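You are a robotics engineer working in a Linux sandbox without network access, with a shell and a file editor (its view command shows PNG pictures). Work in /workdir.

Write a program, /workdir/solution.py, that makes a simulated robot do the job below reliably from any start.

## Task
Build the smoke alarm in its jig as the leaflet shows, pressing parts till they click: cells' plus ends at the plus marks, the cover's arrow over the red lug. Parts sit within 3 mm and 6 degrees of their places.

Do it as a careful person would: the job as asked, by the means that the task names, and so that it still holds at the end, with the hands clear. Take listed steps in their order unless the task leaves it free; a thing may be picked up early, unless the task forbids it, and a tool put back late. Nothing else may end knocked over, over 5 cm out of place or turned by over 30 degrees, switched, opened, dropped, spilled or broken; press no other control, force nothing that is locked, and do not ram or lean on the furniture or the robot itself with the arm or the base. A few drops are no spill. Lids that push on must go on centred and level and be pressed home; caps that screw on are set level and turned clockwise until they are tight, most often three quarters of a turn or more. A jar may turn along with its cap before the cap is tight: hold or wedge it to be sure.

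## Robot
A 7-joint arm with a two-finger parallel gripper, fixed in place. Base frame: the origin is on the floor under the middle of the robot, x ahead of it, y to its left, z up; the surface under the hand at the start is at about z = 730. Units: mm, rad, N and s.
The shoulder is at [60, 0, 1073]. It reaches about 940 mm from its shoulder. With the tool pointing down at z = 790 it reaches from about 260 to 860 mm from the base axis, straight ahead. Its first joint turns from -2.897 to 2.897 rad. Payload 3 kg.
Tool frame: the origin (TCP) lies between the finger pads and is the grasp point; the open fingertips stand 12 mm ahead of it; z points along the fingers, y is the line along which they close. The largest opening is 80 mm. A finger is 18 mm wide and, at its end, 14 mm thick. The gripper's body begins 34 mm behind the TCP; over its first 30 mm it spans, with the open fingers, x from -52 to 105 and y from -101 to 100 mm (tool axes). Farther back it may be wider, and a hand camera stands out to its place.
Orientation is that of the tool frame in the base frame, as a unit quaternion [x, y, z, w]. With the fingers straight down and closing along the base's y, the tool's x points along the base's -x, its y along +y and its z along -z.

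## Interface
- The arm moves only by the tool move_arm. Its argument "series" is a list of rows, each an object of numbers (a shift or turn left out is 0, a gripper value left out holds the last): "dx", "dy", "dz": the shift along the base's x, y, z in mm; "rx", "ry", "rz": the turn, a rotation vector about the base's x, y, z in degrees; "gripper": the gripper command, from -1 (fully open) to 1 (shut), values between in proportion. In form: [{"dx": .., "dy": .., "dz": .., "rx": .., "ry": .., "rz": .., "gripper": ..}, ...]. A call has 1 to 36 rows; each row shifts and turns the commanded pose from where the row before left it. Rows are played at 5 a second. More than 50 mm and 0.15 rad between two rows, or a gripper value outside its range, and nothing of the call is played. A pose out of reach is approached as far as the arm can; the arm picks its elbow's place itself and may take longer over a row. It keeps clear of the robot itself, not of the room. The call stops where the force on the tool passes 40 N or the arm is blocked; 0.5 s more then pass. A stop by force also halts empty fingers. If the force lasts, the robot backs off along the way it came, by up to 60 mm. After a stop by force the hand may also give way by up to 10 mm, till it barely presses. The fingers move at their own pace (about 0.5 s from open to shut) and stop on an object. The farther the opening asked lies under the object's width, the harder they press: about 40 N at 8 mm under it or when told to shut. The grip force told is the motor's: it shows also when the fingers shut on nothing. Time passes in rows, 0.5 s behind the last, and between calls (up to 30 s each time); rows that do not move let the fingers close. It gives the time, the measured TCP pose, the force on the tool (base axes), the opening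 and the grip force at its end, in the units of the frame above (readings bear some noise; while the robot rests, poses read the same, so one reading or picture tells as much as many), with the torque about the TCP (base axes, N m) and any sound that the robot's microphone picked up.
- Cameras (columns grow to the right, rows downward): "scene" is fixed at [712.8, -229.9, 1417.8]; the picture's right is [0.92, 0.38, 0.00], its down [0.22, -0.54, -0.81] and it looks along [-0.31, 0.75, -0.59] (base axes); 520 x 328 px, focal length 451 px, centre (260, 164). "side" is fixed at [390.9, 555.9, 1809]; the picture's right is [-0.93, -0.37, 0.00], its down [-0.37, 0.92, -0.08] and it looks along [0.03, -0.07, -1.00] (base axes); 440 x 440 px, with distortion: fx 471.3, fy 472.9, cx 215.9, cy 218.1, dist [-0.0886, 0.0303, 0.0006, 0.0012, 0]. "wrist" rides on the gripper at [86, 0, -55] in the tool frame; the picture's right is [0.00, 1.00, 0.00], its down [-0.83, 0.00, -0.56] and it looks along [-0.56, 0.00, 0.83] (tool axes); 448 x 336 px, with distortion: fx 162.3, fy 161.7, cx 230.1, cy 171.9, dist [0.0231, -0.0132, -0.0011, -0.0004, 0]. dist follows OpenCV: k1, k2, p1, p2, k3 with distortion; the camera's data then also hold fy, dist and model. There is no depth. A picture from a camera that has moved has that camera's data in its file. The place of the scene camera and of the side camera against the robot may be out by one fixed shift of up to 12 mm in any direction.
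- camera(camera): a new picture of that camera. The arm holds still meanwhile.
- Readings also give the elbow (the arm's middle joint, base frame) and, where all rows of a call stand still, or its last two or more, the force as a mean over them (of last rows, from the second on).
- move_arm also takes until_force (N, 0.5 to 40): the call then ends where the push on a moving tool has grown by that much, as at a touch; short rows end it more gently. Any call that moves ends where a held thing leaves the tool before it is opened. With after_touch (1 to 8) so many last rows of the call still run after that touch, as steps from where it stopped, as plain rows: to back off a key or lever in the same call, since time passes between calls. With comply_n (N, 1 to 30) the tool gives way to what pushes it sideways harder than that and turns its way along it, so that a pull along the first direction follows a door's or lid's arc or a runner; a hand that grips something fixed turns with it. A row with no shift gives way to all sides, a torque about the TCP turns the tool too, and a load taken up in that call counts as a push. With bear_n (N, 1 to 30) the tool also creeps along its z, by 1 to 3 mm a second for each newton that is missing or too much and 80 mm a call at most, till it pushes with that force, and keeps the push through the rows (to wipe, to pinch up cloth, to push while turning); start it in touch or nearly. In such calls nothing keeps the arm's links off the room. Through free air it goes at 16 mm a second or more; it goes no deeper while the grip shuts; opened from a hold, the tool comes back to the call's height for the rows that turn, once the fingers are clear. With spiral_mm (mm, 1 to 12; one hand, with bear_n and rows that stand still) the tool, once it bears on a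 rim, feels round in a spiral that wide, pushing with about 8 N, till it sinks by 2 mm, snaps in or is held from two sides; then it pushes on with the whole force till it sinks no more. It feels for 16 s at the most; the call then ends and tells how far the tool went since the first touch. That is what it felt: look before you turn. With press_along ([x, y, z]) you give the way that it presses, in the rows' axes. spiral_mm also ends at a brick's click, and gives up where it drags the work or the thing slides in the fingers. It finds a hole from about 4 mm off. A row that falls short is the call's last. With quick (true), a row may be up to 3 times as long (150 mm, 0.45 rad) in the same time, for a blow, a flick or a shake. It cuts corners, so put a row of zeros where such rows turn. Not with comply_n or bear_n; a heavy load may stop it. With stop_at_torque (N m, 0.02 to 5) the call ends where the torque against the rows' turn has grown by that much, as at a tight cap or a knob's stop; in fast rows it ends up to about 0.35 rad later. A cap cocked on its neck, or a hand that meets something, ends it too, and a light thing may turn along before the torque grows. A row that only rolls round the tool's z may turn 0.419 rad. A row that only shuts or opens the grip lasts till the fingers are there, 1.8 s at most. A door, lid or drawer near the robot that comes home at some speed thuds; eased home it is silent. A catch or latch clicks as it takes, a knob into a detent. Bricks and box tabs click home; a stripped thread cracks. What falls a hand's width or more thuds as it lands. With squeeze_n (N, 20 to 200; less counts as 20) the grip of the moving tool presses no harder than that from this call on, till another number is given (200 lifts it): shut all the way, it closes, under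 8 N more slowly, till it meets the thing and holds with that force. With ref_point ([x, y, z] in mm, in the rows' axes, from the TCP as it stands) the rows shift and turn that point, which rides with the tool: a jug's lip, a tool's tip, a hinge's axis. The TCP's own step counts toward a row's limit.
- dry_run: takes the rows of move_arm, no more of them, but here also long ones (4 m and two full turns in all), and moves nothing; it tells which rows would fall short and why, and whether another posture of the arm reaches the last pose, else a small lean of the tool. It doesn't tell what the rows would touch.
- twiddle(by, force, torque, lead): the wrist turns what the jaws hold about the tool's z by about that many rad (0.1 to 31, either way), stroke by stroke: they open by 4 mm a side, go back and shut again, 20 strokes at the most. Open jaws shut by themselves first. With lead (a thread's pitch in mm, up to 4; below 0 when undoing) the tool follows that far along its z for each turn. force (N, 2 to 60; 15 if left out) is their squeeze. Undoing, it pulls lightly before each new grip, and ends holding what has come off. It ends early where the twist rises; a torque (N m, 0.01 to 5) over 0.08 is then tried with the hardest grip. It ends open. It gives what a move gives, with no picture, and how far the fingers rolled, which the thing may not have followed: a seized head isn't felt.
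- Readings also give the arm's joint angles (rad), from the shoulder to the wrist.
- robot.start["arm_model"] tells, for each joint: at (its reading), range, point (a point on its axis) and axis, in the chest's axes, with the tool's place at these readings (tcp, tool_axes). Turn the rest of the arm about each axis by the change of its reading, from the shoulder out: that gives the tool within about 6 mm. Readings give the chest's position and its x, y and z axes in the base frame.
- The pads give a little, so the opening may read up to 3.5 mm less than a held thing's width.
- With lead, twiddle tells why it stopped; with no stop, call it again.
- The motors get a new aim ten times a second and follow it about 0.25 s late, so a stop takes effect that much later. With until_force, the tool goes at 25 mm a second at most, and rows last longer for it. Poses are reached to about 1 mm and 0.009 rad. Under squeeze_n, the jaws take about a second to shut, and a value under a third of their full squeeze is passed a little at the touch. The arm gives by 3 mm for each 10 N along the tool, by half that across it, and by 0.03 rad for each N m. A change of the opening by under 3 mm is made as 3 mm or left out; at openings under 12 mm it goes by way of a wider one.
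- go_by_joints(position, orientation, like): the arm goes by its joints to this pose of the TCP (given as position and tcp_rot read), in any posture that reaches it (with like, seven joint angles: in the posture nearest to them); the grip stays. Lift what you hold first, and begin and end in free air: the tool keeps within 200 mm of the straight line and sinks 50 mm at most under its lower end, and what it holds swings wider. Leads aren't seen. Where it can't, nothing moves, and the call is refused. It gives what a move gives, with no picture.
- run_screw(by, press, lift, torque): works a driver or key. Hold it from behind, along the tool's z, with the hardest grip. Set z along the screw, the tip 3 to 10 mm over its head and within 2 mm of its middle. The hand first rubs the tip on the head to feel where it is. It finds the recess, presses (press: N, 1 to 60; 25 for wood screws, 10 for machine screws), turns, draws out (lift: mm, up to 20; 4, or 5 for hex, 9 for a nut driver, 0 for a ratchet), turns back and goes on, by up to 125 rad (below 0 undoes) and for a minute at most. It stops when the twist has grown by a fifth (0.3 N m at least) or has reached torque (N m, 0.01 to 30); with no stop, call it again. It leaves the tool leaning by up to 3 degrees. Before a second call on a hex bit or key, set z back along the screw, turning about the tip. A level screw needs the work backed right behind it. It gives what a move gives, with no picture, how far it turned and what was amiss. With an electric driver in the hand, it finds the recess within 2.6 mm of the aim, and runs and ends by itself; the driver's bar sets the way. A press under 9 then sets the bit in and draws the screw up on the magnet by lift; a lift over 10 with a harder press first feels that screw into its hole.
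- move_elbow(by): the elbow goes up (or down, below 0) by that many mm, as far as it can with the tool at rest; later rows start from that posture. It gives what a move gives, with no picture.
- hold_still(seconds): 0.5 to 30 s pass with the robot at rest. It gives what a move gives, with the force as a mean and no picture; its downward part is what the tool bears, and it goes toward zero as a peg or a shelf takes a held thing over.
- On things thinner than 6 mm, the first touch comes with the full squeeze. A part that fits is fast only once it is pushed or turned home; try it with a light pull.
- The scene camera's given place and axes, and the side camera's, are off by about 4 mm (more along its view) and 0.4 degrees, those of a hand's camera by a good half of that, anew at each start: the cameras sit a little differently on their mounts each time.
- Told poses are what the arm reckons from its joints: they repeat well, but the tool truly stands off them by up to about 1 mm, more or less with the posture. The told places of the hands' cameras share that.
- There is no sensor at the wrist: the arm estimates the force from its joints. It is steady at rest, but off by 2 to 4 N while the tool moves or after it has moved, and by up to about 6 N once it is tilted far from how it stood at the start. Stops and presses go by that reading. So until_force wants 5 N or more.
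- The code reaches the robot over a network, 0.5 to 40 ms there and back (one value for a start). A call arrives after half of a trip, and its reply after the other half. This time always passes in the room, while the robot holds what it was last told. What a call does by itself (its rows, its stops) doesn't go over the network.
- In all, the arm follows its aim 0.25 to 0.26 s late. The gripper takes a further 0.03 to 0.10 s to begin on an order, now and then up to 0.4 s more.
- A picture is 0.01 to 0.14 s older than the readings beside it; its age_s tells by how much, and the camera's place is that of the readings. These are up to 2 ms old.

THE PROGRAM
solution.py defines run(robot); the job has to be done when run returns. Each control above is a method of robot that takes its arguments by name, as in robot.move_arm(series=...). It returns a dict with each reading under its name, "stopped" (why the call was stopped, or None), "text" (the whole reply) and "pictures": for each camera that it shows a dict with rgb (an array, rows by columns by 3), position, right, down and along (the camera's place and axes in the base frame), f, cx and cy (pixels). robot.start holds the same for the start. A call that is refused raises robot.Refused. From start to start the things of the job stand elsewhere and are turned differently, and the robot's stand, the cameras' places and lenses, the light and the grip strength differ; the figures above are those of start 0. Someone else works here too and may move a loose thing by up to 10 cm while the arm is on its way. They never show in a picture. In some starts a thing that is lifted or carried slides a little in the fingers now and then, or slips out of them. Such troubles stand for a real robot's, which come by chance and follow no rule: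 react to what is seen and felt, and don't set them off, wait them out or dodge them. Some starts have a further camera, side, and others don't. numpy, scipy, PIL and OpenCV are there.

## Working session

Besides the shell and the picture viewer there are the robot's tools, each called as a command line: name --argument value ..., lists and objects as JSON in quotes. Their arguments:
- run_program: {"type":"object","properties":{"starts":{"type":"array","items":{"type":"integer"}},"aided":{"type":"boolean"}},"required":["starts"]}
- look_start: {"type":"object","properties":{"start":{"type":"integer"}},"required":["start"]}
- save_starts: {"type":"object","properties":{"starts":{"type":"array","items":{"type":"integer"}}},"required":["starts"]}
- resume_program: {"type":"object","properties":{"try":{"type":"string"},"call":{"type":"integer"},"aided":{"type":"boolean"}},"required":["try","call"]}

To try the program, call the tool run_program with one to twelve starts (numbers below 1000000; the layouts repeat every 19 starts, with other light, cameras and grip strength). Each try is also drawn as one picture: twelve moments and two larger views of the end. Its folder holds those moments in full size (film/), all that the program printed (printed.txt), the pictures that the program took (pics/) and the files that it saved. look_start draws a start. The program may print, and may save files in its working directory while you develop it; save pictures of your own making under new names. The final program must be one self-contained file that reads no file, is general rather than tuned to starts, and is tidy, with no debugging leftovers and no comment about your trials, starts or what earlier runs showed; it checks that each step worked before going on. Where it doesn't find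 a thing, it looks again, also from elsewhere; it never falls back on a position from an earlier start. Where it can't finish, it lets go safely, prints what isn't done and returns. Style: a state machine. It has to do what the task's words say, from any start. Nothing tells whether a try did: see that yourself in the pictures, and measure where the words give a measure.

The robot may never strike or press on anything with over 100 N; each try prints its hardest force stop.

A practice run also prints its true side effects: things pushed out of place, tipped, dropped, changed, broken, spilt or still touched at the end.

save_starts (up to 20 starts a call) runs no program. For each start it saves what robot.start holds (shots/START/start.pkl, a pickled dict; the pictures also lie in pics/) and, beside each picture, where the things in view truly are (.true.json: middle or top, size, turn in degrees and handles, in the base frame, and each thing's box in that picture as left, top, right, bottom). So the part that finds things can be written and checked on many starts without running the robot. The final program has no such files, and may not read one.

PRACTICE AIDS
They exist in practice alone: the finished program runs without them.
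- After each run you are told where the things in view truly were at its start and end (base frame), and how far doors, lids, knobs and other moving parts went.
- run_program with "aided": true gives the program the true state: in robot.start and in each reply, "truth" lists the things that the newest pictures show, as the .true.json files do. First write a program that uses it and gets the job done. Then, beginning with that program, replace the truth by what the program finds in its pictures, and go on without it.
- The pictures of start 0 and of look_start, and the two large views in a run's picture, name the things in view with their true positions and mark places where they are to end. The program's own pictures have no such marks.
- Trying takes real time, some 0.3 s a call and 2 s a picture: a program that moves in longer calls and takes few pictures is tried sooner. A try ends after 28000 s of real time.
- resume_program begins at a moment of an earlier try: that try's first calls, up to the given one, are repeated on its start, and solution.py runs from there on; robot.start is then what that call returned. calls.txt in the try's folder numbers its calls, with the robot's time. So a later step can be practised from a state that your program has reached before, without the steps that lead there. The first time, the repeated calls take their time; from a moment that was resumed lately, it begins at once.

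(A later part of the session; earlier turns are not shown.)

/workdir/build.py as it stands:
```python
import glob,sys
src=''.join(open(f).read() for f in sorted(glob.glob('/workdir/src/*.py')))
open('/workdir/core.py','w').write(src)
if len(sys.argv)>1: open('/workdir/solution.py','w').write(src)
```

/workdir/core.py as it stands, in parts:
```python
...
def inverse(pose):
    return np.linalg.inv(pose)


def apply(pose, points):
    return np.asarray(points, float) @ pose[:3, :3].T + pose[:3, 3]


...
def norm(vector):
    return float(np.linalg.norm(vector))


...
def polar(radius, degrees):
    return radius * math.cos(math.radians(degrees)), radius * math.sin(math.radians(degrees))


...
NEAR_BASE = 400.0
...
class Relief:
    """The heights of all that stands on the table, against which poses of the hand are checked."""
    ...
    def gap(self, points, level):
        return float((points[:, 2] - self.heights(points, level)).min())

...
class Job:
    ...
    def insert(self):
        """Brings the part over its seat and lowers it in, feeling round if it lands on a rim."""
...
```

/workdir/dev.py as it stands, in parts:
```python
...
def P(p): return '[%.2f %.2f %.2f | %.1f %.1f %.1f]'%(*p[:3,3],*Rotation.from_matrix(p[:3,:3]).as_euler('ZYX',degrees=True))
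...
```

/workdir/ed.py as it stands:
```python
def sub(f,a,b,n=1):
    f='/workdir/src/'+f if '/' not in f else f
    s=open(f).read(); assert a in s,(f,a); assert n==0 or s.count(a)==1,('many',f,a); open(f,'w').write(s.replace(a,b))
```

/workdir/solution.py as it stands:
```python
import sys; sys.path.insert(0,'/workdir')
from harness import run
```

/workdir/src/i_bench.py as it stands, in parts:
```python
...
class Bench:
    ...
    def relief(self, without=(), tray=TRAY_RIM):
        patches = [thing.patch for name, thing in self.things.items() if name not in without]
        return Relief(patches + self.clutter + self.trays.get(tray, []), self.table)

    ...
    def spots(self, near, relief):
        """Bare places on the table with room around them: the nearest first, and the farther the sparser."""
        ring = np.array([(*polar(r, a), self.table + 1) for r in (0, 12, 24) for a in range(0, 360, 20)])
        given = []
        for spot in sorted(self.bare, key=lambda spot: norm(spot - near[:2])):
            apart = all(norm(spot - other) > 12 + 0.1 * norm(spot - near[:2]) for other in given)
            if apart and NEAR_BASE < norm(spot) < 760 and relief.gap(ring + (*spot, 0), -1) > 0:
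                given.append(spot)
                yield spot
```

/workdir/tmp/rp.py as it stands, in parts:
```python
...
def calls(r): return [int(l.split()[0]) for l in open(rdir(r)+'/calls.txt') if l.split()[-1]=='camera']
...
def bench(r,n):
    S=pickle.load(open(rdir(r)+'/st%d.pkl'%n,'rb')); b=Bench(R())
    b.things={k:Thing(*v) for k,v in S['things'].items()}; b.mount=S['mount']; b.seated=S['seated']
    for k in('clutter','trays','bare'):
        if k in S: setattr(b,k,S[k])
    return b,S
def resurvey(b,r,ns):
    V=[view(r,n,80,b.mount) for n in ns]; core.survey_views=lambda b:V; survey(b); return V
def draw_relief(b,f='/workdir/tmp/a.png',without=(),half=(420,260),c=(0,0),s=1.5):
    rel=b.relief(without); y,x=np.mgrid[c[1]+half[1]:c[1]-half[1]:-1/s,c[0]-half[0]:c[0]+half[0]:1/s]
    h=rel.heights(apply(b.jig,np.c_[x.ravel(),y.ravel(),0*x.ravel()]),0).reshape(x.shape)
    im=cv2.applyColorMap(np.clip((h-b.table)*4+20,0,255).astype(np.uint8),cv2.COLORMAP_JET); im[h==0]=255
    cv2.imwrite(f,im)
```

```bash
cd /workdir && cat src/l_machine.py
```

```text
# ---------------------------------------------------------------- the state machine

SURE = 0.52
MOST_TURNS = 16
IN_SOCKET = 2.7
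SEARCH_POSTS = ((0, 0), (-150, 60), (-290, 30), (-290, -150), (-150, -150), (0, -170), (150, -150), (290, -150), (290, 0), (150, 60))
PIPE_TOP, CAPACITOR_TOP = (-40.2, -20.5, 23.2), (46.1, 19.1, 22.3)
HOPS = [polar(radius, angle) for radius, first, pitch in ((0.8, 0, 60), (1.4, 22, 45), (2.1, 0, 45)) for angle in range(first, 360, pitch)]
# Parts that are held by something round and may spin in the fingers: the turns to try, and the gain that makes one count.
SPINS = {"board": ((0, -9, 9), 0.1), "chamber": ((0, -9, 9, -18, 18), 0.1), "cover": ((0,), -0.1)}


def is_large(thing):
    return np.ptp(thing.outline, axis=0).max() > 90


class Job:
    """Each state is a method that does its work, checks it, and returns the next state."""

    def __init__(self, robot):
        self.bench = Bench(robot)
        self.arm = self.bench.arm
        self.todo = list(STEPS_OF_LEAFLET)
        self.offsets = {}
        self.stirred = False
        self.begin_step()

    def begin_step(self):
        self.turns = 0
        self.subject = self.step and self.step.name
        self.plan = self.held = self.proud = None
        self.fresh = self.uncovered = False
        self.clearness = 0.0
        self.tried_spots = []
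        self.lost_at = np.zeros(2)
        self.bench.failed_grips.clear()
        self.arm.latched = False

    @property
    def step(self):
        return self.todo[0] if self.todo else None

    @property
    def kind(self):
        return kind_of(self.subject)

    @property
    def seat(self):
        return self.bench.things[self.step.base].pose @ self.step.seat

    def run(self):
        state = self.prepare
        while state:
            try:
                state = state()
            except (Setback, self.bench.robot.Refused) as trouble:
                print(f"{self.subject}: {trouble}")
                self.turns += 1
                state = None if state == self.finish else self.recover if self.turns < MOST_TURNS else self.finish
        for step in self.todo:
            print(f"not done: {step.name}")

    # ---- finding

    def prepare(self):
        measure_jig(self.bench, spot_jig(self.bench))
        return self.survey

    def survey(self):
        survey(self.bench)
        self.subject, self.fresh = self.step.name, True
        return self.locate

    def locate(self):
        """Looks closely at the part that is to be taken, and at what lies next to it."""
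        bench, name = self.bench, self.subject
        self.turns += 1
        if self.turns > MOST_TURNS:
            return self.finish
        if name not in bench.things:
            return self.search if self.fresh else self.survey
        bench.untwist(0.9)
        if self.stirred:
            self.look_at_work()
        thing = bench.things[name]
        height = max(62, thing.outline[:, 2].max() - bench.table + 30) + 35 * is_large(thing)
        raised = bench.over_jig(thing, 84)
        views = bench.look_at(thing.centre, height, 3 if raised or self.kind in ("shell", "board", "cell") else 2)
        evidence, area = bench.evidence(views, without=[name]), around(thing.centre, 30)
        found = (evidence.find_raised(self.kind, area, bench.work_top, thing.pose) if raised
                 else evidence.find(self.kind, area, name in bench.handled or unusual(thing), expected=thing.pose))
        if not found or found.score < SURE:
            del bench.things[name]
            return self.locate
        bench.things[name] = found
        if norm(found.centre - thing.centre) > 15:
            return self.locate
        if not self.neighbours_unmoved(views) and not self.fresh:
            return self.survey
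        return self.choose

    def neighbours_unmoved(self, views):
        bench = self.bench
        for name in bench.loose:
            thing = bench.things[name]
            near = norm(thing.centre - bench.things[self.subject].centre) < 130
            if name != self.subject and near and any(view.sees(thing.centre) for view in views):
                if bench.evidence(views, without=[name]).resemblance(thing) < 0.25:
                    return False
        return True

    def search(self):
        """Looks for a missing part from low down, on the work and all over the table, first where it was lost."""
        bench, best = self.bench, None
        for x, y in sorted(SEARCH_POSTS, key=lambda post: norm(self.lost_at - post)):
            point = apply(bench.jig, (x, y, 0))
            point[:2] *= np.clip(norm(point[:2]), NEAR_BASE, 760) / norm(point[:2])
            evidence, area = bench.evidence(bench.look_at(point, 130, 3)), around(point, 120)
            found = evidence.find(self.kind, area, True) if x or y else evidence.find_raised(self.kind, area, bench.work_top)
            best = best_of((best, found))
            if best and best.score > 0.66:
                break
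        if not best or best.score < SURE - 0.1:
            bench.decoys.clear()
            raise Setback("it is nowhere to be seen")
        bench.things[self.subject] = best
        map_clutter(bench)
        return self.locate

    # ---- deciding

    def choose(self):
        """Decides how to take the part, or which neighbour has to make way first."""
        bench, name = self.bench, self.subject
        thing, own = bench.things[name], name == self.step.name
        if own and self.in_seat(thing.pose):
            self.take_as_seated(thing.pose)
            return self.press
        if own:
            for other in bench.loose:
                if other != name and bench.over_jig(bench.things[other], 76):
                    self.subject = other
                    return self.locate

        def plan_without(*names):
            planners = [Planner(bench, self.step, (name, *names), tray) for tray in (TRAY_RIM, TRAY_FLOOR)]
            for skew, planner in itertools.product((0, 10, 20, 30), planners):
                plan = own and not skew and planner.onward(thing) or planner.shifting(thing, skew)
                if plan:
                    return plan
            return None

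        self.plan = plan_without()
        if self.plan:
            return self.pick
        others = sorted((other for other in bench.loose if other != name),
                        key=lambda other: np.linalg.norm(bench.things[other].outline - thing.centre, axis=1).min())[:3]
        for names in [(other,) for other in others] + [others]:
            if names and plan_without(*names):
                self.subject = names[0]
                return self.locate
        raise Setback("there is no room to take it")

    # ---- taking and putting down

    def fit_in_view(self, view, held, leeway, spans=(4, 2.5, 1.5), turns=(0,)):
        """Fits the part's pose in the tool's frame to a picture, starting from several turns about the fingers;
        returns the best with its agreement."""
        others = self.bench.neighbours(view.tool[:3, 3], self.subject)
        pose, score = max((fit([view], MODELS[self.kind], view.tool @ frame(yaw=turn) @ held, leeway, spans,
                               ground_of(self.kind), others, view.tool) for turn in turns), key=lambda pair: pair[1])
        return inverse(view.tool) @ pose, score

    def holding(self):
        grip = self.plan.grip
        return max(1.5, grip.width - grip.play) < self.arm.width < grip.width + 3

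    def pick(self):
        bench, arm, grip = self.bench, self.arm, self.plan.grip
        thing = bench.things[self.subject]
        tool = thing.pose @ grip.tool
        above = max(12, thing.outline[:, 2].max() + 8 - apply(tool, finger_points(grip.width, grip.opening))[:, 2].min())
        self.fresh = False
        if tool[2, 2] > -0.9:
            bench.untwist(0.4)
        bench.travel(shifted(tool, z=above), grip.opening)
        arm.settle(shifted(tool, z=above))
        if self.turns < MOST_TURNS / 2 and self.has_moved(thing, bench.picture()):
            raise Setback("it has moved")
        arm.feel_down(above, 8, 5)
        if arm.pose[2, 3] > tool[2, 3] + 4:
            bench.failed_grips.append(tool)
            raise Setback("the fingers met something on the way down")
        if grip.width > 8:
            arm.grip(grip.width + 1)
        arm.grip(0)
        if not self.holding():
            raise Setback("the fingers did not close on it")
        bench.handled.add(self.subject)
        self.stirred |= bench.over_jig(thing, 76)
        self.see_hold(thing.pose)
        self.uncovered |= thing.outline[:, 2].max() > resting(self.kind, thing.pose, bench.table).outline[:, 2].max() + 2
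        del bench.things[self.subject]
        if not self.lift():
            bench.failed_grips.append(tool)
            bench.decoys += [thing] * (thing.score < 0.7)
            self.held = None
            raise Setback("what the fingers hold does not come loose")
        return self.insert if self.plan.lean is None else self.park

    def lift(self):
        return self.arm.rise(20, step=5, until_force=16)

    def has_moved(self, thing, view):
        if not view.sees(thing.centre):
            return False
        likeness = self.bench.evidence([view], [self.subject]).resemblance(thing)
        return likeness < 0.3 or likeness < 0.6 and self.fit_in_view(
            view, inverse(view.tool) @ thing.pose, (1, 1, 0, 0, 0, 1), (2.5, 1.5))[1] < 0.25

    def see_hold(self, pose):
        """Sees how the part sits in the fingers, which centre it and may turn it as they close."""
        view = self.bench.picture()
        held = inverse(view.tool) @ pose
        held = shifted(held, y=-(held @ self.plan.grip.tool)[1, 3])
        turns = (0, -3, 3) if is_large(Thing(self.kind, pose)) else (0,)
        seen, self.clearness = self.fit_in_view(view, held, (0.5, 0.8, 0.7, 1, 1, 2.5), turns=turns)
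        self.held = seen if self.clearness > 0.4 else held

    def follow_slide(self):
        """Checks that the part is still in the fingers, and follows it if it has slid there.
        Returns whether it was seen."""
        if not self.holding():
            raise Setback("it slipped out of the fingers")
        view = self.bench.picture()
        unmoved = self.fit_in_view(view, self.held, (0.05,) * 6, (1.5,))[1]
        leeway = (1, 0.3, 1.5, 2, 3, 5) if self.kind in SPINS else (0.2, 0.3, 1.5, 2, 3, 1)
        turns, gain = SPINS.get(self.kind, ((0,), 0.2))
        for slide in (0, 4, 8):
            seen, score = self.fit_in_view(view, shifted(self.held, z=slide), leeway, turns=turns)
            if self.kind == "cover":
                marked = Evidence([view], self.bench.table).turned_to_marks("cover", view.tool @ seen)
                seen, score = self.fit_in_view(view, inverse(view.tool) @ marked, leeway)
            if score > 0.45 and score > unmoved + gain:
                self.held = seen
                return True
            if unmoved > 0.4 * self.clearness:
                return True
        return False

    def park(self):
        """Sets the part down on a free place."""
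        bench, arm = self.bench, self.arm
        avoid = self.tried_spots + [(bench.things[name].centre, 90) for name in bench.loose if name == self.step.name]
        tool = Planner(bench, self.step, ()).parking(self.kind, self.held, self.plan, arm.pose[:3, 3], avoid)
        self.tried_spots.append((tool[:3, 3], 40))
        bench.travel(shifted(tool, z=28), load=Thing(self.kind, self.held).outline)
        doubt = 4 if self.follow_slide() and self.turns < MOST_TURNS / 2 else 14

        def height():
            return Thing(self.kind, arm.pose @ self.held).outline[:, 2].min() - bench.table

        borne = arm.feel_down(height() - 3, 8, 5) or arm.feel_down(13, 5, 1)
        if not self.holding():
            raise Setback("it slipped out of the fingers")
        if not borne or height() > doubt:
            raise Setback("the table was not felt where it was to go")
        bench.things[self.subject] = resting(self.kind, arm.pose @ self.held, bench.table)
        self.release(self.plan.grip.opening)
        self.subject = self.step.name
        return self.locate

    def release(self, opening):
        self.held = None
        self.arm.grip(opening)
        self.bench.go(shifted(self.arm.aim, z=25), step=8)

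    # ---- seating

    def insert(self):
        """Brings the part over its seat and lowers it in, feeling round if it lands on a rim."""
        bench, arm, grip = self.bench, self.arm, self.plan.grip
        planner = Planner(bench, self.step, ())
        tool = planner.seating(grip)[1]
        if tool is None:
            raise Setback("there is no room at its seat")
        seat = tool @ inverse(grip.tool)
        tool, load = seat @ inverse(self.held), Thing(self.kind, self.held).outline
        entry = max(CELL_DROP * (self.kind == "cell"), -planner.relief.gap(apply(tool, load), 2))
        bench.travel(shifted(tool, z=entry + 12), load=load)
        seen = self.follow_slide()
        tool = seat @ inverse(self.held)
        if not seen or tool[2, 2] > -0.99:
            raise Setback("it has slid in the fingers")
        self.stirred, self.proud = True, None
        arm.settle(shifted(tool, z=entry + 3))
        if self.kind == "cell":
            arm.feel_down(arm.aim[2, 3] - tool[2, 3] - CELL_DROP, 6, 2)
        elif not self.lower(tool):
            raise Setback("it does not go into its seat")
        elif self.step.clicks and self.kind != "pipe":
            self.push(21)
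        if not self.holding():
            raise Setback("it slipped out of the fingers")
        self.take_as_seated(tool @ self.held)
        if self.kind in ("cover", "cap"):
            self.centre_work()
        self.release(grip.width + RELEASE)
        return self.verify if arm.latched else self.press

    def take_as_seated(self, pose):
        bench, step = self.bench, self.step
        bench.things[step.name] = Thing(step.kind, pose)
        bench.seated.add(step.name)
        self.offsets[step.name] = inverse(bench.things[step.base].pose) @ pose

    def centre_work(self):
        """Slides the work, which has some play in the jig, to the jig's middle by the part that is held on its axis."""
        off = self.bench.jig[:2, 3] - (self.arm.pose @ self.held)[:2, 3]
        if norm(off) > 0.8:
            self.arm.settle(shifted(self.arm.pose, *off))
            for name in {"shell", "cover", self.subject}:
                self.offsets[name][:2, 3] = 0

    def lower(self, tool):
        """Lowers a held part until it is in its socket; after a miss it is tried at places around."""
        arm = self.arm
        short = 1.5 if self.kind == "pipe" else -3.0
        for hop in [(0, 0)] + HOPS:
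            if any(hop):
                arm.rise(2.5)
                arm.settle(shifted(tool, *hop, arm.aim[2, 3] - tool[2, 3]), tries=3)
            arm.feel_down(arm.aim[2, 3] - tool[2, 3] - short, 6, 2)
            if arm.latched or arm.pose[2, 3] - tool[2, 3] < IN_SOCKET:
                return True
            if not self.holding():
                break
        return False

    def push(self, force):
        """Presses down until a click is heard or the force is reached, then eases off."""
        arm = self.arm
        for _ in range(14):
            if arm.latched or arm.force[2] > force - 2:
                break
            if not arm.rise(-float(np.clip((force - arm.force[2]) / STIFFNESS, 1.0, 2.0)), rest=2):
                break
        arm.move(shifted(arm.aim, z=arm.pose[2, 3] - arm.aim[2, 3]), rest=1)

    def pressing_pose(self):
        """The tool's pose and opening with the fingertips on the seated part's top. The pipe is pressed along with
        the capacitor, so that the board does not tip; the cover with one finger, which softens its snap."""
        bench = self.bench
        thing = bench.things[self.subject]
        relief = bench.relief([self.subject])
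        if self.kind == "pipe":
            pipe, capacitor = apply(bench.things["board"].pose, (PIPE_TOP, CAPACITOR_TOP))
            roll = math.degrees(math.asin((pipe[2] + 1.2 - capacitor[2]) / norm(pipe - capacitor)))
            middle = (pipe + capacitor) / 2 + (0, 0, 0.6 + FINGERTIP)
            tools = [tool_pose(*middle, heading(pipe - capacitor) - side * 90) @ frame(roll=-side * roll) for side in (1, -1)]
            return min(tools, key=strain), 80
        opening, asides = {"screen": (32, (0,)), "cover": (80, (-47, 47))}.get(self.kind, (0, (0,)))
        top = (*thing.centre[:2], thing.outline[:, 2].max() + FINGERTIP)
        tools = [tool_pose(*top, heading(bench.jig[:3, 0]) + turn) @ frame(y=aside) for turn in range(0, 360, 30) for aside in asides]
        return min((tool for tool in tools if bench.reaches(tool)),
                   key=lambda tool: (-min(relief.room(shifted(tool, z=-1), opening, opening), 4), strain(tool))), opening

    def press(self):
        """Feels the part's top with the fingertips and presses it home."""
        bench, arm = self.bench, self.arm
        if self.kind in ("shell", "board"):
            return self.verify
        tool, opening = self.pressing_pose()
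        bench.travel(shifted(tool, z=30), opening)
        arm.settle(shifted(tool, z=10), 0.5)
        arm.feel_down(14, 6, 2)
        self.stirred = True
        if -2.5 < arm.pose[2, 3] - tool[2, 3] < 4.5:
            self.push(38 if self.step.clicks else 20)
        self.proud = arm.pose[2, 3] - tool[2, 3]
        bench.go(shifted(arm.aim, z=25), step=8)
        return self.verify

    def in_seat(self, pose):
        """Whether the step's part lies in its seat, at least ready to be pressed home."""
        kind, seat = self.step.kind, self.seat
        thing = Thing(kind, pose)
        off = thing.centre - Thing(kind, seat).centre
        lean = math.degrees(math.acos(np.clip(pose[:3, 2] @ seat[:3, 2], -1, 1)))
        turn = 0 if kind in ROUND + ("cell",) else wrap(heading(pose[:3, 0]) - heading(seat[:3, 0]))
        turn = wrap(2 * turn) / 2 if kind in TWO_WAY else turn
        level = off[2] < 1.5 and lean < 1.3 if kind in ("shell", "board") else off[2] < 4 and lean < 5
        return level and norm(off[:2]) < 2.5 and abs(turn) < 5

    def verify(self):
        """Looks at the work: the part must have clicked, or lie in its seat if it is of a kind that does not click."""
        bench, step = self.bench, self.step
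        views = self.look_at_work()
        thing = bench.things[step.name]
        seen, score = fit(views, thing.solids, thing.pose, (2, 2, 1.5, 2, 2, 3), ground=ground_of(step.kind),
                          others=bench.neighbours(thing.centre, step.name))
        in_place = score > 0.35 and self.in_seat(seen) and (self.proud is None or abs(self.proud) < 2.5)
        if self.arm.latched if step.clicks else in_place:
            print(f"{step.name}: seated")
            self.todo.pop(0)
            uncovered = self.uncovered
            self.begin_step()
            return self.finish if not self.todo else self.survey if uncovered else self.locate
        self.turns += 2
        if in_place and self.turns < MOST_TURNS:
            return self.press
        print(f"{step.name}: it is not in its seat")
        bench.seated.remove(step.name)
        bench.things[step.name] = Thing(step.kind, seen)
        return self.locate

    def look_at_work(self):
        """Takes pictures of the work, and follows the small shifts of the parts that carry others."""
        bench = self.bench
        views = bench.look_at(bench.jig[:3, 3], bench.work_top - bench.table + 45)
        bases = {step.base for step in self.todo}
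        bases |= {step.base for step in STEPS_OF_LEAFLET if step.name in bases}
        for step in STEPS_OF_LEAFLET:
            if step.name in bench.seated:
                base = bench.things[step.base].pose
                pose = base @ self.offsets[step.name]
                if step.name in bases:
                    seen, score = fit(views, MODELS[step.kind], pose, (1.5, 1.5, 0, 0, 0, 2), (3, 2, 1.5),
                                      others=bench.neighbours(pose[:3, 3], step.name))
                    pose = seen if score > 0.45 else pose
                self.offsets[step.name] = inverse(base) @ pose
                bench.things[step.name] = Thing(step.kind, pose)
        self.stirred = False
        return views

    # ---- after trouble, and at the end

    def recover(self):
        """Gets the hand free and empty, and starts the step afresh."""
        arm = self.arm
        if "jig" not in self.bench.things:
            arm.rise(max(0.0, SCAN_HEIGHT - arm.aim[2, 3]))
            return self.prepare
        if self.held is not None and self.holding() and self.lift():
            self.plan.lean = self.plan.lean or 0.0
            return self.park
        dropped = self.held is not None
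        if dropped:
            self.lost_at = apply(inverse(self.bench.jig), arm.pose[:3, 3])[:2]
        self.release(min(80.0, arm.width + RELEASE))
        return self.verify if self.step.name in self.bench.seated else self.search if dropped else self.survey

    def finish(self):
        """Lets go of anything still held, where it is borne, and takes the hand away."""
        arm = self.arm
        if self.held is not None and self.holding():
            arm.feel_down(arm.aim[2, 3] - self.bench.table, 6, 5)
            arm.grip(min(80.0, arm.width + RELEASE))
        arm.rise(max(0.0, 950 - arm.aim[2, 3]), step=15)
        return None


def run(robot):
    Job(robot).run()
```

```bash
cd /workdir && cat harness.py sm.py lg.sh ed.py
```

```text
import sys; sys.path.insert(0,'/workdir')
import warnings; warnings.filterwarnings("ignore")
import core,time,traceback,pickle
from core import *
from dev import TN,P
class Spy:
    def __init__(s,r):
        s.r=r; s.start=r.start; s.Refused=r.Refused; s.n=0; s.pics=0; s.truth=[]; s.f=open('log.txt','w'); s.t=0; s.views=[]
    def log(s,*x): print('%d'%s.n,*x,file=s.f,flush=True)
    def __getattr__(s,k):
        f=getattr(s.r,k)
        def g(**kw):
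            s.n+=1; r=f(**kw); s.t=r.get('time',s.t)
            if k=='camera': s.pics+=1; s.truth=r.get('truth',[])
            st=r.get('stopped') or next((x for x in r if x.startswith('out of reach')),None)
            if r.get('heard'): s.log('    heard',r['heard'],'F',r.get('ft_force'))
            if st and not ('until_force' in kw and 'left' not in st and 'block' not in st): s.log('    STOP',st[:110],r.get('ft_force'),'w',r.get('width'))
            return r
        return g
def off(spy,kind,pose):
    t=Thing(kind,pose); U=[u for u in spy.truth if u['name']==TN.get(kind)]
    if not U: return ''
    u=min(U,key=lambda u:norm(np.array(u['centre'])-t.centre)); return 'truth d%s yaw %s tilt %s z%s'%(np.round(np.array(u['centre'])-t.centre,1),u['yaw'],u['tilt'],u['foot_top_z'])
def run(robot,tweak=None,state=None):
    spy=Spy(robot); job=core.Job(spy); L=spy.log; a=job.arm; b=job.bench
    def wrapm(obj,name,after=None,before=None):
        f=getattr(obj,name)
        def g(*x,**k):
            if before: before(*x,**k)
            r=f(*x,**k)
            if after: after(r,*x,**k)
            return r
        g.__name__=name; setattr(obj,name,g)
    def dump(n):
        pickle.dump(dict(things={k:(t.kind,t.pose,t.score) for k,t in b.things.items()},mount=b.mount,seated=b.seated,bare=b.bare,handled=b.handled,offsets=job.offsets,todo=len(job.todo)),open(f'st{spy.n}.pkl','wb'))
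    for n in 'prepare survey locate search choose pick park insert press verify recover finish'.split():
        def bef(n=n):
            L(n.upper(),job.subject,'t%.0f p%d q3 %.1f'%(spy.t,spy.pics,a.joints[2]))
            if n in('locate','survey'): dump(n)
        wrapm(job,n,before=bef)
    wrapm(job,'survey',lambda r:np.savez_compressed(f'clutter{spy.n}',low=b.clutter[0][0],h=b.clutter[0][1][0].astype(np.float16)))
    wrapm(job,'survey',lambda r:L('  ',' '.join('%s %.2f'%(k,t.score) for k,t in b.things.items() if t.score<.6),'missing',[k for k in LARGEST_FIRST if k not in b.things]))
    wrapm(job,'locate',lambda r:job.subject in b.things and L('  ',P(b.things[job.subject].pose),'%.2f'%b.things[job.subject].score,off(spy,job.kind,b.things[job.subject].pose)))
    wrapm(job,'choose',lambda r:job.plan and L('   lean',job.plan.lean,'w',round(job.plan.grip.width,1)))
    last=[None]; seen=[]
    wrapm(b,'picture',lambda r:last.__setitem__(0,r))
    wrapm(job,"fit_in_view",lambda r,*x,**k:seen.append(r[1]))
    h0=[None]
    def hb(*x): seen.clear(); h0[0]=job.held if not x else None
    def ha(r,*x):
        v=last[0]; p=h0[0] if not x else inverse(v.tool)@x[0]
        L('   hand %.2f'%max(seen),np.round((job.held-p)[:3,3],1),np.round(np.degrees(turn_between(p,job.held)),1),'w',a.width,np.round(seen,2),off(spy,job.kind,v.tool@job.held))
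    wrapm(job,'see_hold',ha,hb); wrapm(job,'follow_slide',ha,hb)
    wrapm(job,'has_moved',lambda r,t,v:L('   moved',r,'%.2f'%(b.evidence([v],[job.subject]).resemblance(t) if v.sees(t.centre) else -1),off(spy,job.kind,t.pose)))
    wrapm(job,'centre_work',lambda r:L('   centred',((a.pose@job.held)[:2,3]-b.jig[:2,3]).round(1),a.force.round(0)),lambda:L('   off',((a.pose@job.held)[:2,3]-b.jig[:2,3]).round(1)))
    ref=[0]
    def setref(t): ref[0]=t[2,3]
    wrapm(job,'lower',before=setref); wrapm(job,'pressing_pose',lambda r:setref(r[0]))
    wrapm(a,'feel_down',lambda r,*x:L('   feel',r,'z %.1f dz %.1f'%(a.pose[2,3],a.pose[2,3]-ref[0]),'F',a.force.round(0)))
    wrapm(job,'push',lambda r,f:L('   pushed',f,'dz %.1f'%(a.pose[2,3]-ref[0])))
    f0=core.fit
    def fit2(*x,**k):
        r=f0(*x,**k); who=sys._getframe(1)
        if who.f_code.co_name in('verify','look_at_work'):
            st=who.f_locals['step']; L('  ',who.f_code.co_name.replace('look_at_work','refit'),st.name,'%.2f'%r[1],P(inverse(b.things[st.base].pose@st.seat)@r[0]),off(spy,st.kind,r[0]) if who.f_code.co_name=='verify' else '')
        return r
    core.fit=fit2; core.print=lambda *x:L('>>',*x)
    if state:
        S=pickle.load(open(state,'rb')); b.things={k:Thing(*v) for k,v in S['things'].items()}; b.mount=S['mount']; b.seated=S['seated']; job.offsets=S['offsets']; job.todo=job.todo[-S['todo']:]; job.begin_step(); job.prepare=lambda:job.survey
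    if tweak: tweak(job,spy)
    try: job.run()
    except Exception: L(traceback.format_exc()); print('CRASH')
    print('left',len(job.todo),'jig',b.jig[:2,3].round(1) if 'jig' in b.things else '')
import sys,glob,re
# condensed log: one line per part
for D in sorted(glob.glob('/workdir/runs/%s*'%sys.argv[1])):
    L=open(D+'/log.txt').read().split('\n'); print('==',D.split('/')[-1]); out=[]; st=''; nf=0
    for l in L:
        w=l.split()
        if len(w)<2 or not w[0].isdigit():
            if l.strip(): out.append('\n!'+l[:120])
            continue
        k=w[1]
        if k.isupper() and k!='STOP':
            if nf>1: out.append('hops%d'%(nf-1))
            nf=0; st=k
            if k in('SURVEY','SEARCH','PARK','RECOVER') or k=='PRESS' and w[2] not in('shell','board','screen','first','second','pipe'): out.append(k.lower()+'@'+w[0])
        elif k=='feel' and st=='INSERT': nf+=1
        elif k=='>>':
            t=l.split('>> ')[1]
            if t.endswith('seated'):
                if out: print('  ',t[:-8],w[0],' '.join(out))
                out=[]
            elif not t.startswith('not done'): out.append('<<'+t[:60]+'>>')
        elif k=='STOP': out.append('STOP@'+w[0]+' '+' '.join(w[2:14]).replace('the force on the tool','F'))
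        elif k=='heard' and w[2]!='snap': out.append('heard '+w[2])
        elif k=='hand':
            d=[float(x) for x in re.findall(r'-?\d+\.\d*',l.split('[',1)[1].split('w')[0])]
            if float(w[2])<0.4 and st=='INSERT' or max(map(abs,d[:3]))>1.7 or max(map(abs,d[3:]))>2.5: out.append('hand@%s %s %s'%(w[0],w[2],d))
        elif 'missing' in l and '[]' not in l: out.append(l.split('missing')[1])
        elif st=='LOCATE' and k[0]=='[' and float(l.split('] ')[1].split()[0])<0.65: out.append('score@'+w[0]+' '+l.split('] ')[1].split()[0])
    if out: print('   END',' '.join(out)[:520])
f () 
{ 
    awk -v a=$2 -v b=$3 '$1>=a && $1<=b' runs/$1/log.txt | cut -c1-135 | grep -v "refit\|LOCATE\|CHOOSE\|PICK\|PARK\|INSERT\|VERIFY\|PRESS"
}
def sub(f,a,b,n=1):
    f='/workdir/src/'+f if '/' not in f else f
    s=open(f).read(); assert a in s,(f,a); assert n==0 or s.count(a)==1,('many',f,a); open(f,'w').write(s.replace(a,b))
```

```bash
cd /workdir && export OMP_NUM_THREADS=1 && python3 sm.py 036_start83 && grep -n "cap" runs/036_start83/log.txt | cut -c1-150 | head -40; cat tmp/rp.py; ls runs | tail -20
```

```text
== 036_start83
   shell 71 survey@19 hand@53 0.76 [-2.5, -0.6, -1.1, 0.6, -0.2, -1.9]
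   chamber 150 press@133
   emitter 259 park@169 park@196 hops3
   receiver 347 park@278 park@302
   pipe 443 park@362 park@386 STOP@436 stopped in row 2: F passed its limit
   radio 539 park@464 park@491
   horn 576 hand@560 0.78 [2.1, 0.1, -1.4, -0.1, 6.7, 0.0]
   lid 673 press@653
   cap 997 <<cap: there is no room to take it>> recover@854 survey@857 park@892 <<cap: the fingers met something on the way down>> recover@912 survey@915 hand@950 0.78 [2.5, 0.2, 0.3, -0.3, 4.0, -0.0] hops3
376:850 LOCATE cap t1050 p158 q3 -0.0
378:854 CHOOSE cap t1061 p160 q3 0.4
379:854 >> cap: there is no room to take it
380:854 RECOVER cap t1061 p160 q3 0.4
381:857 SURVEY cap t1065 p160 q3 0.4
383:873 LOCATE cap t1084 p168 q3 0.5
385:877 CHOOSE cap t1100 p170 q3 -0.2
387:877 PICK cap t1100 p170 q3 -0.2
391:892 PARK cap t1118 p172 q3 0.3
395:899 LOCATE cap t1129 p173 q3 0.5
397:904 CHOOSE cap t1137 p175 q3 -0.0
399:904 PICK cap t1137 p175 q3 -0.0
402:912 >> cap: the fingers met something on the way down
403:912 RECOVER cap t1146 p176 q3 0.1
404:915 SURVEY cap t1149 p176 q3 0.1
406:931 LOCATE cap t1169 p184 q3 0.5
408:935 CHOOSE cap t1184 p186 q3 -0.2
410:935 PICK cap t1184 p186 q3 -0.2
414:948 INSERT cap t1198 p188 q3 0.1
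424:992 VERIFY cap t1245 p189 q3 0.4
427:997    verify cap 0.91 [-0.03 0.05 0.42 | 106.3 0.6 -0.2] truth d[ 0.1 -0.9 -1. ] yaw 64.0 tilt 0 z[777.0, 805.0]
428:997 >> cap: seated
import sys,glob,json,pickle,cv2,re; sys.path.insert(0,'/workdir')
import warnings; warnings.filterwarnings("ignore")
import core
from core import *
from dev import P
def rdir(r): return glob.glob('/workdir/runs/%s'%r)[0]
def picnos(r): return sorted(int(f.split('/')[-1].split('_')[0]) for f in glob.glob(rdir(r)+'/pics/*_wrist.png'))[1:]
def calls(r): return [int(l.split()[0]) for l in open(rdir(r)+'/calls.txt') if l.split()[-1]=='camera']
def picfile(r,n): return rdir(r)+'/pics/%03d_wrist'%picnos(r)[calls(r).index(n)]
def view(r,n,width=80,mount=CAMERA_MOUNT):
    f=picfile(r,n); j=json.load(open(f+'.json')); j['rgb']=cv2.imread(f+'.png')[...,::-1]
    return View(j,width,mount)
class R:
    Refused=KeyError
    def __init__(s): s.start=pickle.load(open('/workdir/shots/0/start.pkl','rb'))
def bench(r,n):
    S=pickle.load(open(rdir(r)+'/st%d.pkl'%n,'rb')); b=Bench(R())
    b.things={k:Thing(*v) for k,v in S['things'].items()}; b.mount=S['mount']; b.seated=S['seated']
    for k in('clutter','trays','bare'):
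        if k in S: setattr(b,k,S[k])
    return b,S
def resurvey(b,r,ns):
    V=[view(r,n,80,b.mount) for n in ns]; core.survey_views=lambda b:V; survey(b); return V
def draw_relief(b,f='/workdir/tmp/a.png',without=(),half=(420,260),c=(0,0),s=1.5):
    rel=b.relief(without); y,x=np.mgrid[c[1]+half[1]:c[1]-half[1]:-1/s,c[0]-half[0]:c[0]+half[0]:1/s]
    h=rel.heights(apply(b.jig,np.c_[x.ravel(),y.ravel(),0*x.ravel()]),0).reshape(x.shape)
    im=cv2.applyColorMap(np.clip((h-b.table)*4+20,0,255).astype(np.uint8),cv2.COLORMAP_JET); im[h==0]=255
    cv2.imwrite(f,im)
035_start61
035_start62
035_start63
035_start64
035_start65
035_start66
035_start67
035_start68
035_start69
035_start71
036_start70
036_start72
036_start73
036_start74
036_start75
036_start76
036_start77
036_start81
036_start83
036_start86
```

```bash
cd /workdir && export OMP_NUM_THREADS=1 && sed -n 374,412p runs/036_start83/log.txt | cut -c1-170; cat > tmp/t40.py <<'E'
from rp import *
r='036_start83'; b,S=bench(r,857)
cs=calls(r); ns=[c for c in cs if 857<c<=873]; print(ns)
V=resurvey(b,r,ns)
draw_relief(b,half=(480,260),c=(80,0),s=1.0)
print(P(b.jig), apply(inverse(b.jig),(733,197,730)), apply(inverse(b.jig),b.things['cap'].centre))
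im=cv2.imread('/workdir/tmp/a.png')
for s in b.bare:
    p=apply(inverse(b.jig),(*s,730)); cv2.circle(im,(int(p[0]+400),int(260-p[1])),1,(0,0,0),-1)
p=apply(inverse(b.jig),(733,197,730)); cv2.circle(im,(int(p[0]+400),int(260-p[1])),30,(0,0,255),1)
cv2.imwrite('/workdir/tmp/b.png',im)
print([c for c in cs if 873<c<=905])
E
cd tmp && python3 t40.py
```

```text
850    verify button 0.70 [0.94 0.20 0.13 | 60.5 0.4 0.3] truth d[-0.2 -0.2 -0.8] yaw -106.0 tilt 0 z[776.0, 789.0]
850 >> button: seated
850 LOCATE cap t1050 p158 q3 -0.0
854    [798.48 231.19 731.30 | 4.7 0.0 0.0] 0.97 truth d[-0.5 -1.2 -1.3] yaw -70.0 tilt 0 z[730.0, 758.0]
854 CHOOSE cap t1061 p160 q3 0.4
854 >> cap: there is no room to take it
854 RECOVER cap t1061 p160 q3 0.4
857 SURVEY cap t1065 p160 q3 0.4
873     missing []
873 LOCATE cap t1084 p168 q3 0.5
877    [798.53 231.29 731.30 | 1.6 0.0 0.0] 0.98 truth d[-0.5 -1.3 -1.3] yaw -70.0 tilt 0 z[730.0, 758.0]
877 CHOOSE cap t1100 p170 q3 -0.2
877    lean -25 w 15.0
877 PICK cap t1100 p170 q3 -0.2
885    moved False 0.94 truth d[-0.5 -1.3 -1.3] yaw -70.0 tilt 0 z[730.0, 758.0]
886    feel False z 763.5 dz -32.4 F [-0.  1.  0.]
891    hand 0.77 [-0.6 -0.6 -0.4] [ 0.  -0.3 -0. ] w 14.4 [0.77] truth d[-1.2 -1.1 -1.9] yaw -70.0 tilt 0 z[730.0, 758.0]
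892 PARK cap t1118 p172 q3 0.3
894    hand 0.97 [0. 0. 0.] [0. 0. 0.] w 14.4 [0.95 0.97] truth d[-0.2 -1.1 -2.4] yaw 5.0 tilt 0 z[757.0, 785.0]
895    feel False z 768.1 dz -27.8 F [-4.  1.  4.]
896    feel True z 766.4 dz -29.5 F [-2. -1. -0.]
899 LOCATE cap t1129 p173 q3 0.5
904    [733.09 196.87 731.30 | 79.4 -0.0 -0.0] 0.71 truth d[-1.1 -0.9  3.7] yaw 5.0 tilt 10 z[728.0, 770.0]
904 CHOOSE cap t1137 p175 q3 -0.0
904    lean None w 15.0
904 PICK cap t1137 p175 q3 -0.0
911    moved False 0.92 truth d[-1.1 -0.9  3.7] yaw 5.0 tilt 10 z[728.0, 770.0]
912    feel True z 765.2 dz -30.7 F [-2. -1.  2.]
912 >> cap: the fingers met something on the way down
912 RECOVER cap t1146 p176 q3 0.1
915 SURVEY cap t1149 p176 q3 0.1
931     missing []
931 LOCATE cap t1169 p184 q3 0.5
935    [735.72 198.75 731.30 | -0.6 0.0 0.0] 0.66 truth d[-2.7 -3.7  3.7] yaw 6.0 tilt 10 z[728.0, 770.0]
935 CHOOSE cap t1184 p186 q3 -0.2
935    lean None w 15.0
935 PICK cap t1184 p186 q3 -0.2
941    moved False 0.91 truth d[-2.7 -3.7  3.7] yaw 6.0 tilt 10 z[728.0, 770.0]
942    feel True z 764.8 dz -31.1 F [-1. -1.  2.]
[859, 861, 863, 865, 867, 869, 871, 873]
[516.13 531.08 731.30 | -45.0 0.0 0.0] [389.53032066 -83.1203373   -1.3       ] [411.27204353 -12.11586298  14.        ]
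[875, 877, 885, 891, 894, 902, 904]
```

```bash
cd /workdir && export OMP_NUM_THREADS=1 && python3 pc.py 036_start83 875,894,902,904 ; cat pc.py
```

```text
import sys; sys.path.insert(0,'/workdir/tmp')
from rp import *
# usage: pc.py RUN call,call,..|a-b [x0 y0 x1 y1 scale]  (call numbers as in log.txt)
r=sys.argv[1]; C=calls(r); sel=[]
for w in sys.argv[2].split(','):
    a,b=(w.split('-')*2)[:2]; sel+=[n for n in C if int(a)<=n<=int(b)]
x0,y0,x1,y1,s=[int(x) for x in sys.argv[3:8]] if len(sys.argv)>3 else (0,0,448,336,1)
ims=[]
for n in sel:
    im=cv2.resize(cv2.imread(picfile(r,n)+'.png')[y0:y1,x0:x1],None,fx=s,fy=s,interpolation=cv2.INTER_CUBIC)
    cv2.putText(im,str(n),(3,14),0,.5,(0,0,255),1); ims.append(im)
n=max(1,min(len(ims),1500//ims[0].shape[1]))
while len(ims)%n: ims.append(0*ims[0])
cv2.imwrite('/workdir/tmp/a.png',np.vstack([np.hstack(ims[i:i+n]) for i in range(0,len(ims),n)]))
```

View /workdir/tmp/b.png

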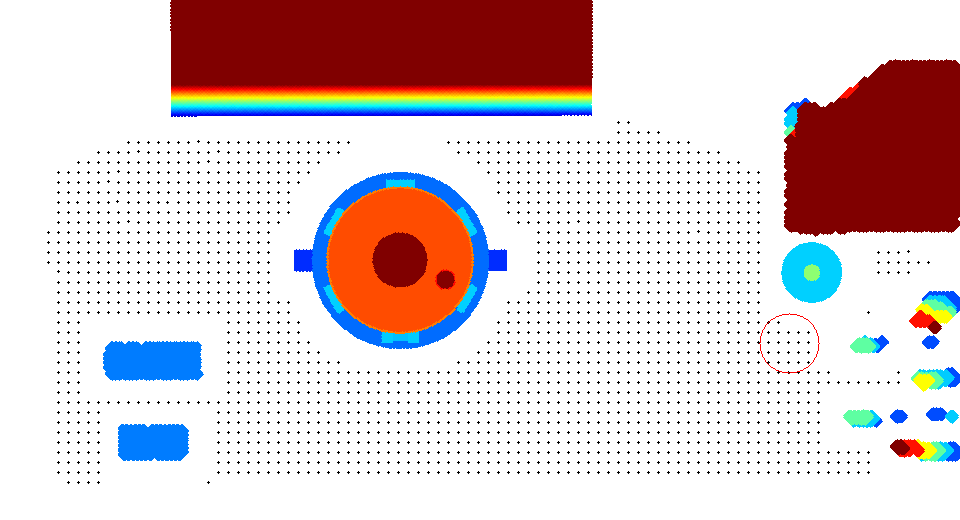

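View /workdir/tmp/a.png

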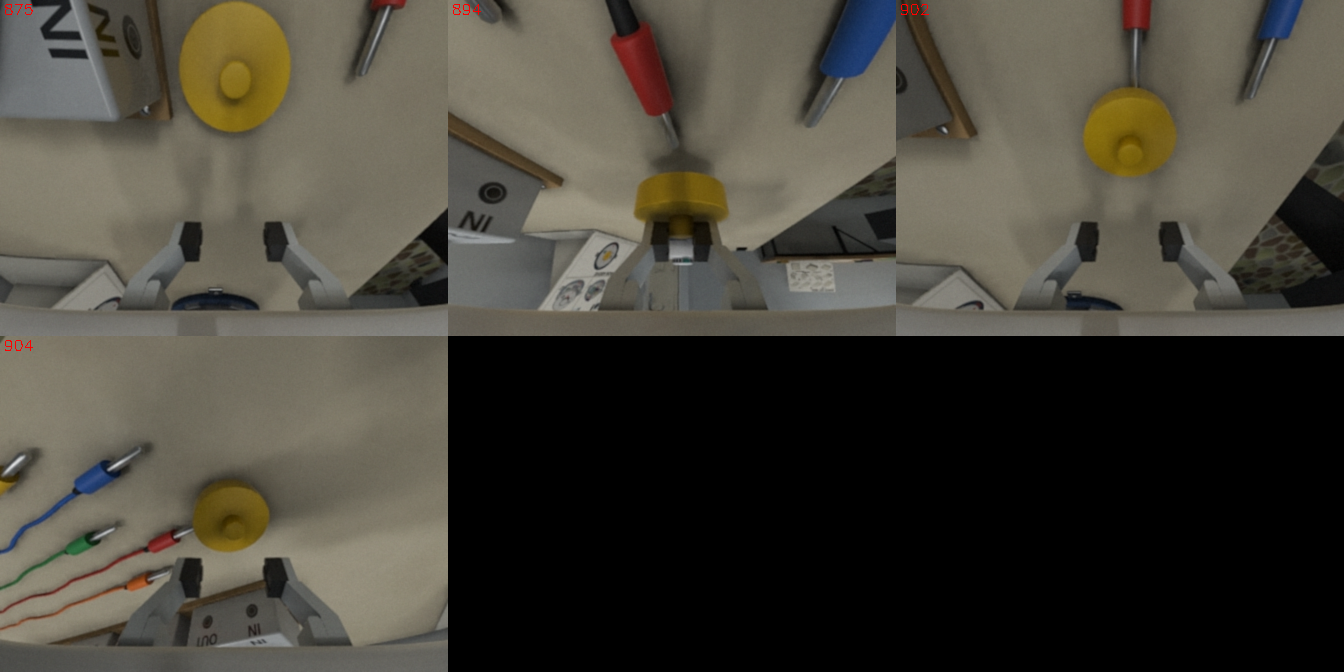

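```bash
cd /workdir && export OMP_NUM_THREADS=1 && python3 - <<'E'
from ed import sub
sub('i_bench.py','''        """Bare places on the table with room around them: the nearest first, and the farther the sparser."""
        ring = np.array([(*polar(r, a), self.table + 1) for r in (0, 12, 24) for a in range(0, 360, 20)])
        given = []
        for spot in sorted(self.bare, key=lambda spot: norm(spot - near[:2])):
            apart = all(norm(spot - other) > 12 + 0.1 * norm(spot - near[:2]) for other in given)
            if apart and NEAR_BASE < norm(spot) < 760 and relief.gap(ring + (*spot, 0), -1) > 0:
''','''        """Bare places on the table with room around them: the nearest first, and the farther the sparser.
        Those by the clutter, whose thin ends may not have been mapped, come last."""
        def crowded(spot, relief, radii):
            rings = np.array([(*polar(r, a), self.table + 1) for r in radii for a in range(0, 360, 20)])
            return relief.gap(rings + (*spot, 0), -1) <= 0

        clutter, given = Relief(self.clutter, self.table), []
        for spot in sorted(self.bare, key=lambda spot: (crowded(spot, clutter, (44, 64)), norm(spot - near[:2]))):
            apart = all(norm(spot - other) > 12 + 0.1 * norm(spot - near[:2]) for other in given)
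            if apart and NEAR_BASE < norm(spot) < 760 and not crowded(spot, relief, (0, 12, 24)):
''')
E
python3 build.py; . ./lg.sh; awk '$1>=630 && $1<=720' runs/036_start70/log.txt | cut -c1-150; ls runs/036_start70/st6*.pkl; sed -n 660,668p runs/036_start70/calls.txt | cut -c1-100
```

```text
630     heard snap F [0.8, -4.3, 17.6]
631    pushed 21 dz -0.1
634 VERIFY lid t824 p131 q3 0.1
639    refit shell 0.90 [0.15 -1.79 0.00 | -0.3 0.0 0.0] 
639    refit chamber 0.00 [-0.99 0.07 0.00 | -0.0 0.0 0.0] 
639    refit screen 0.74 [1.13 -1.27 0.00 | 45.0 0.0 0.0] 
639    verify lid 0.83 [-0.00 0.49 -0.39 | -30.0 0.4 -0.0] truth d[0.8 0.2 0.9] yaw -3.0 tilt 0 z[773.0, 785.0]
639 >> lid: seated
639 LOCATE first cell t830 p133 q3 -0.3
645    [111.58 570.44 736.32 | 173.4 90.0 0.0] 0.73 truth d[0.4 0.6 0.7] yaw 173.0 tilt 147 z[727.0, 747.0]
645 CHOOSE first cell t841 p136 q3 0.7
645    lean None w 50.0
645 PICK first cell t841 p136 q3 0.7
651    moved False 0.74 truth d[0.4 0.6 0.7] yaw 173.0 tilt 147 z[727.0, 747.0]
652    feel False z 747.2 dz -44.3 F [2. 1. 0.]
657    hand 0.77 [-0.5  0.8 -1.1] [ 0.  -0.4 -0.4] w 49.4 [0.77] truth d[ 0.2 -0.1 -0.4] yaw 173.0 tilt 148 z[727.0, 747.0]
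658 INSERT first cell t857 p138 q3 0.2
659     STOP stopped in row 9: the held thing left the tool; the commanded pose is now the measured one [-0.1, 1.1, -1.1] w 0.0
659 >> first cell: it slipped out of the fingers
659 RECOVER first cell t860 p138 q3 0.4
662 SEARCH first cell t863 p138 q3 0.4
669 LOCATE first cell t875 p141 q3 0.1
675    [214.01 531.30 740.66 | -129.3 89.9 0.0] 0.74 truth d[-0.   0.7 -0.7] yaw -129.0 tilt 22 z[731.0, 749.0]
675 CHOOSE first cell t887 p144 q3 0.8
675    lean 45 w 35.8
675 PICK first cell t887 p144 q3 0.8
685    moved False 0.81 truth d[-0.   0.7 -0.7] yaw -129.0 tilt 22 z[731.0, 749.0]
686    feel False z 754.3 dz -37.2 F [1. 0. 2.]
691    hand 0.04 [0.  3.7 0. ] [0. 0. 0.] w 11.7 [0.04] truth d[0.7 2.1 1.3] yaw -102.0 tilt 35 z[727.0, 757.0]
692 >> first cell: what the fingers hold does not come loose
692 RECOVER first cell t910 p146 q3 0.1
695 SURVEY first cell t914 p146 q3 0.1
711    second cell 0.57 missing ['first cell']
711 LOCATE first cell t931 p154 q3 0.2
711 SEARCH first cell t931 p154 q3 0.2
runs/036_start70/st639.pkl
runs/036_start70/st669.pkl
runs/036_start70/st69.pkl
runs/036_start70/st695.pkl
660 860.5 s move_arm
661 861.3 s move_arm
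662 862.6 s move_arm
663 863.3 s move_arm
664 866.8 s move_arm
665 866.9 s camera
666 871.0 s move_arm
667 871.0 s camera
668 874.9 s move_arm
```

```bash
cd /workdir && cat > solution.py <<'E'
import sys; sys.path.insert(0,'/workdir')
import harness
def run(robot): harness.run(robot,state='/workdir/runs/036_start70/st669.pkl')
E
```

```text
(no output)
```

resume_program --try "036_start70" --call 669 --aided true

```text
start 70: the program ran to its end; ended at 1225 s after 277 calls; force stops 0; side effects: none; picture: runs/037_start70/film.png
truly, at the start (base frame, mm): alarm shell middle [303.0, 657.0, 738.0], turned 132.0 degrees; green circuit board middle [192.0, 578.0, 750.0], turned -50.0 degrees; insect screen middle [287.0, 488.0, 743.0], turned -144.0 degrees; black sensor chamber middle [321.0, 364.0, 735.0], turned -135.0 degrees; orange emitter middle [646.0, 156.0, 734.0], turned 9.0 degrees; purple receiver middle [355.0, 277.0, 734.0], turned 1.0 degrees; brass horn middle [556.0, 520.0, 738.0], turned -153.0 degrees; blue radio module middle [502.0, 564.0, 736.0], turned 6.0 degrees; red light pipe middle [396.0, 264.0, 736.0], turned 68.0 degrees; grey chamber lid middle [779.0, 316.0, 736.0], turned 73.0 degrees; purple cell middle [112.0, 571.0, 737.0], turned 173.0 degrees; purple cell middle [242.0, 431.0, 737.0], turned 54.0 degrees; alarm cover middle [629.0, 345.0, 752.0], turned 131.0 degrees; teal test button middle [603.0, 115.0, 736.0], turned 168.0 degrees; yellow dust cap middle [505.0, 203.0, 744.0], turned 138.0 degrees; leaflet middle [621.0, 635.0, 863.0], turned -45.0 degrees
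truly, at the end (base frame, mm): alarm shell middle [442.0, 455.0, 748.0], turned -45.0 degrees; green circuit board middle [445.0, 459.0, 757.0], turned -45.0 degrees; insect screen middle [444.0, 458.0, 763.0], turned -138.0 degrees; black sensor chamber middle [445.0, 459.0, 755.0], turned -45.0 degrees; orange emitter middle [439.0, 464.0, 761.0], turned -46.0 degrees; brass horn middle [418.0, 492.0, 758.0], turned -117.0 degrees; blue radio module middle [469.0, 419.0, 760.0], turned 136.0 degrees; grey chamber lid middle [444.0, 458.0, 779.0], turned -2.0 degrees; purple cell middle [479.0, 492.0, 750.0], turned -46.0 degrees; purple cell middle [412.0, 426.0, 750.0], turned -44.0 degrees; alarm cover middle [446.0, 459.0, 769.0], turned -45.0 degrees; teal test button middle [464.0, 412.0, 783.0], turned -136.0 degrees; yellow dust cap middle [446.0, 459.0, 791.0], turned 153.0 degrees; leaflet middle [621.0, 635.0, 863.0], turned -45.0 degrees
left 0 jig [444.6 458.9]
```

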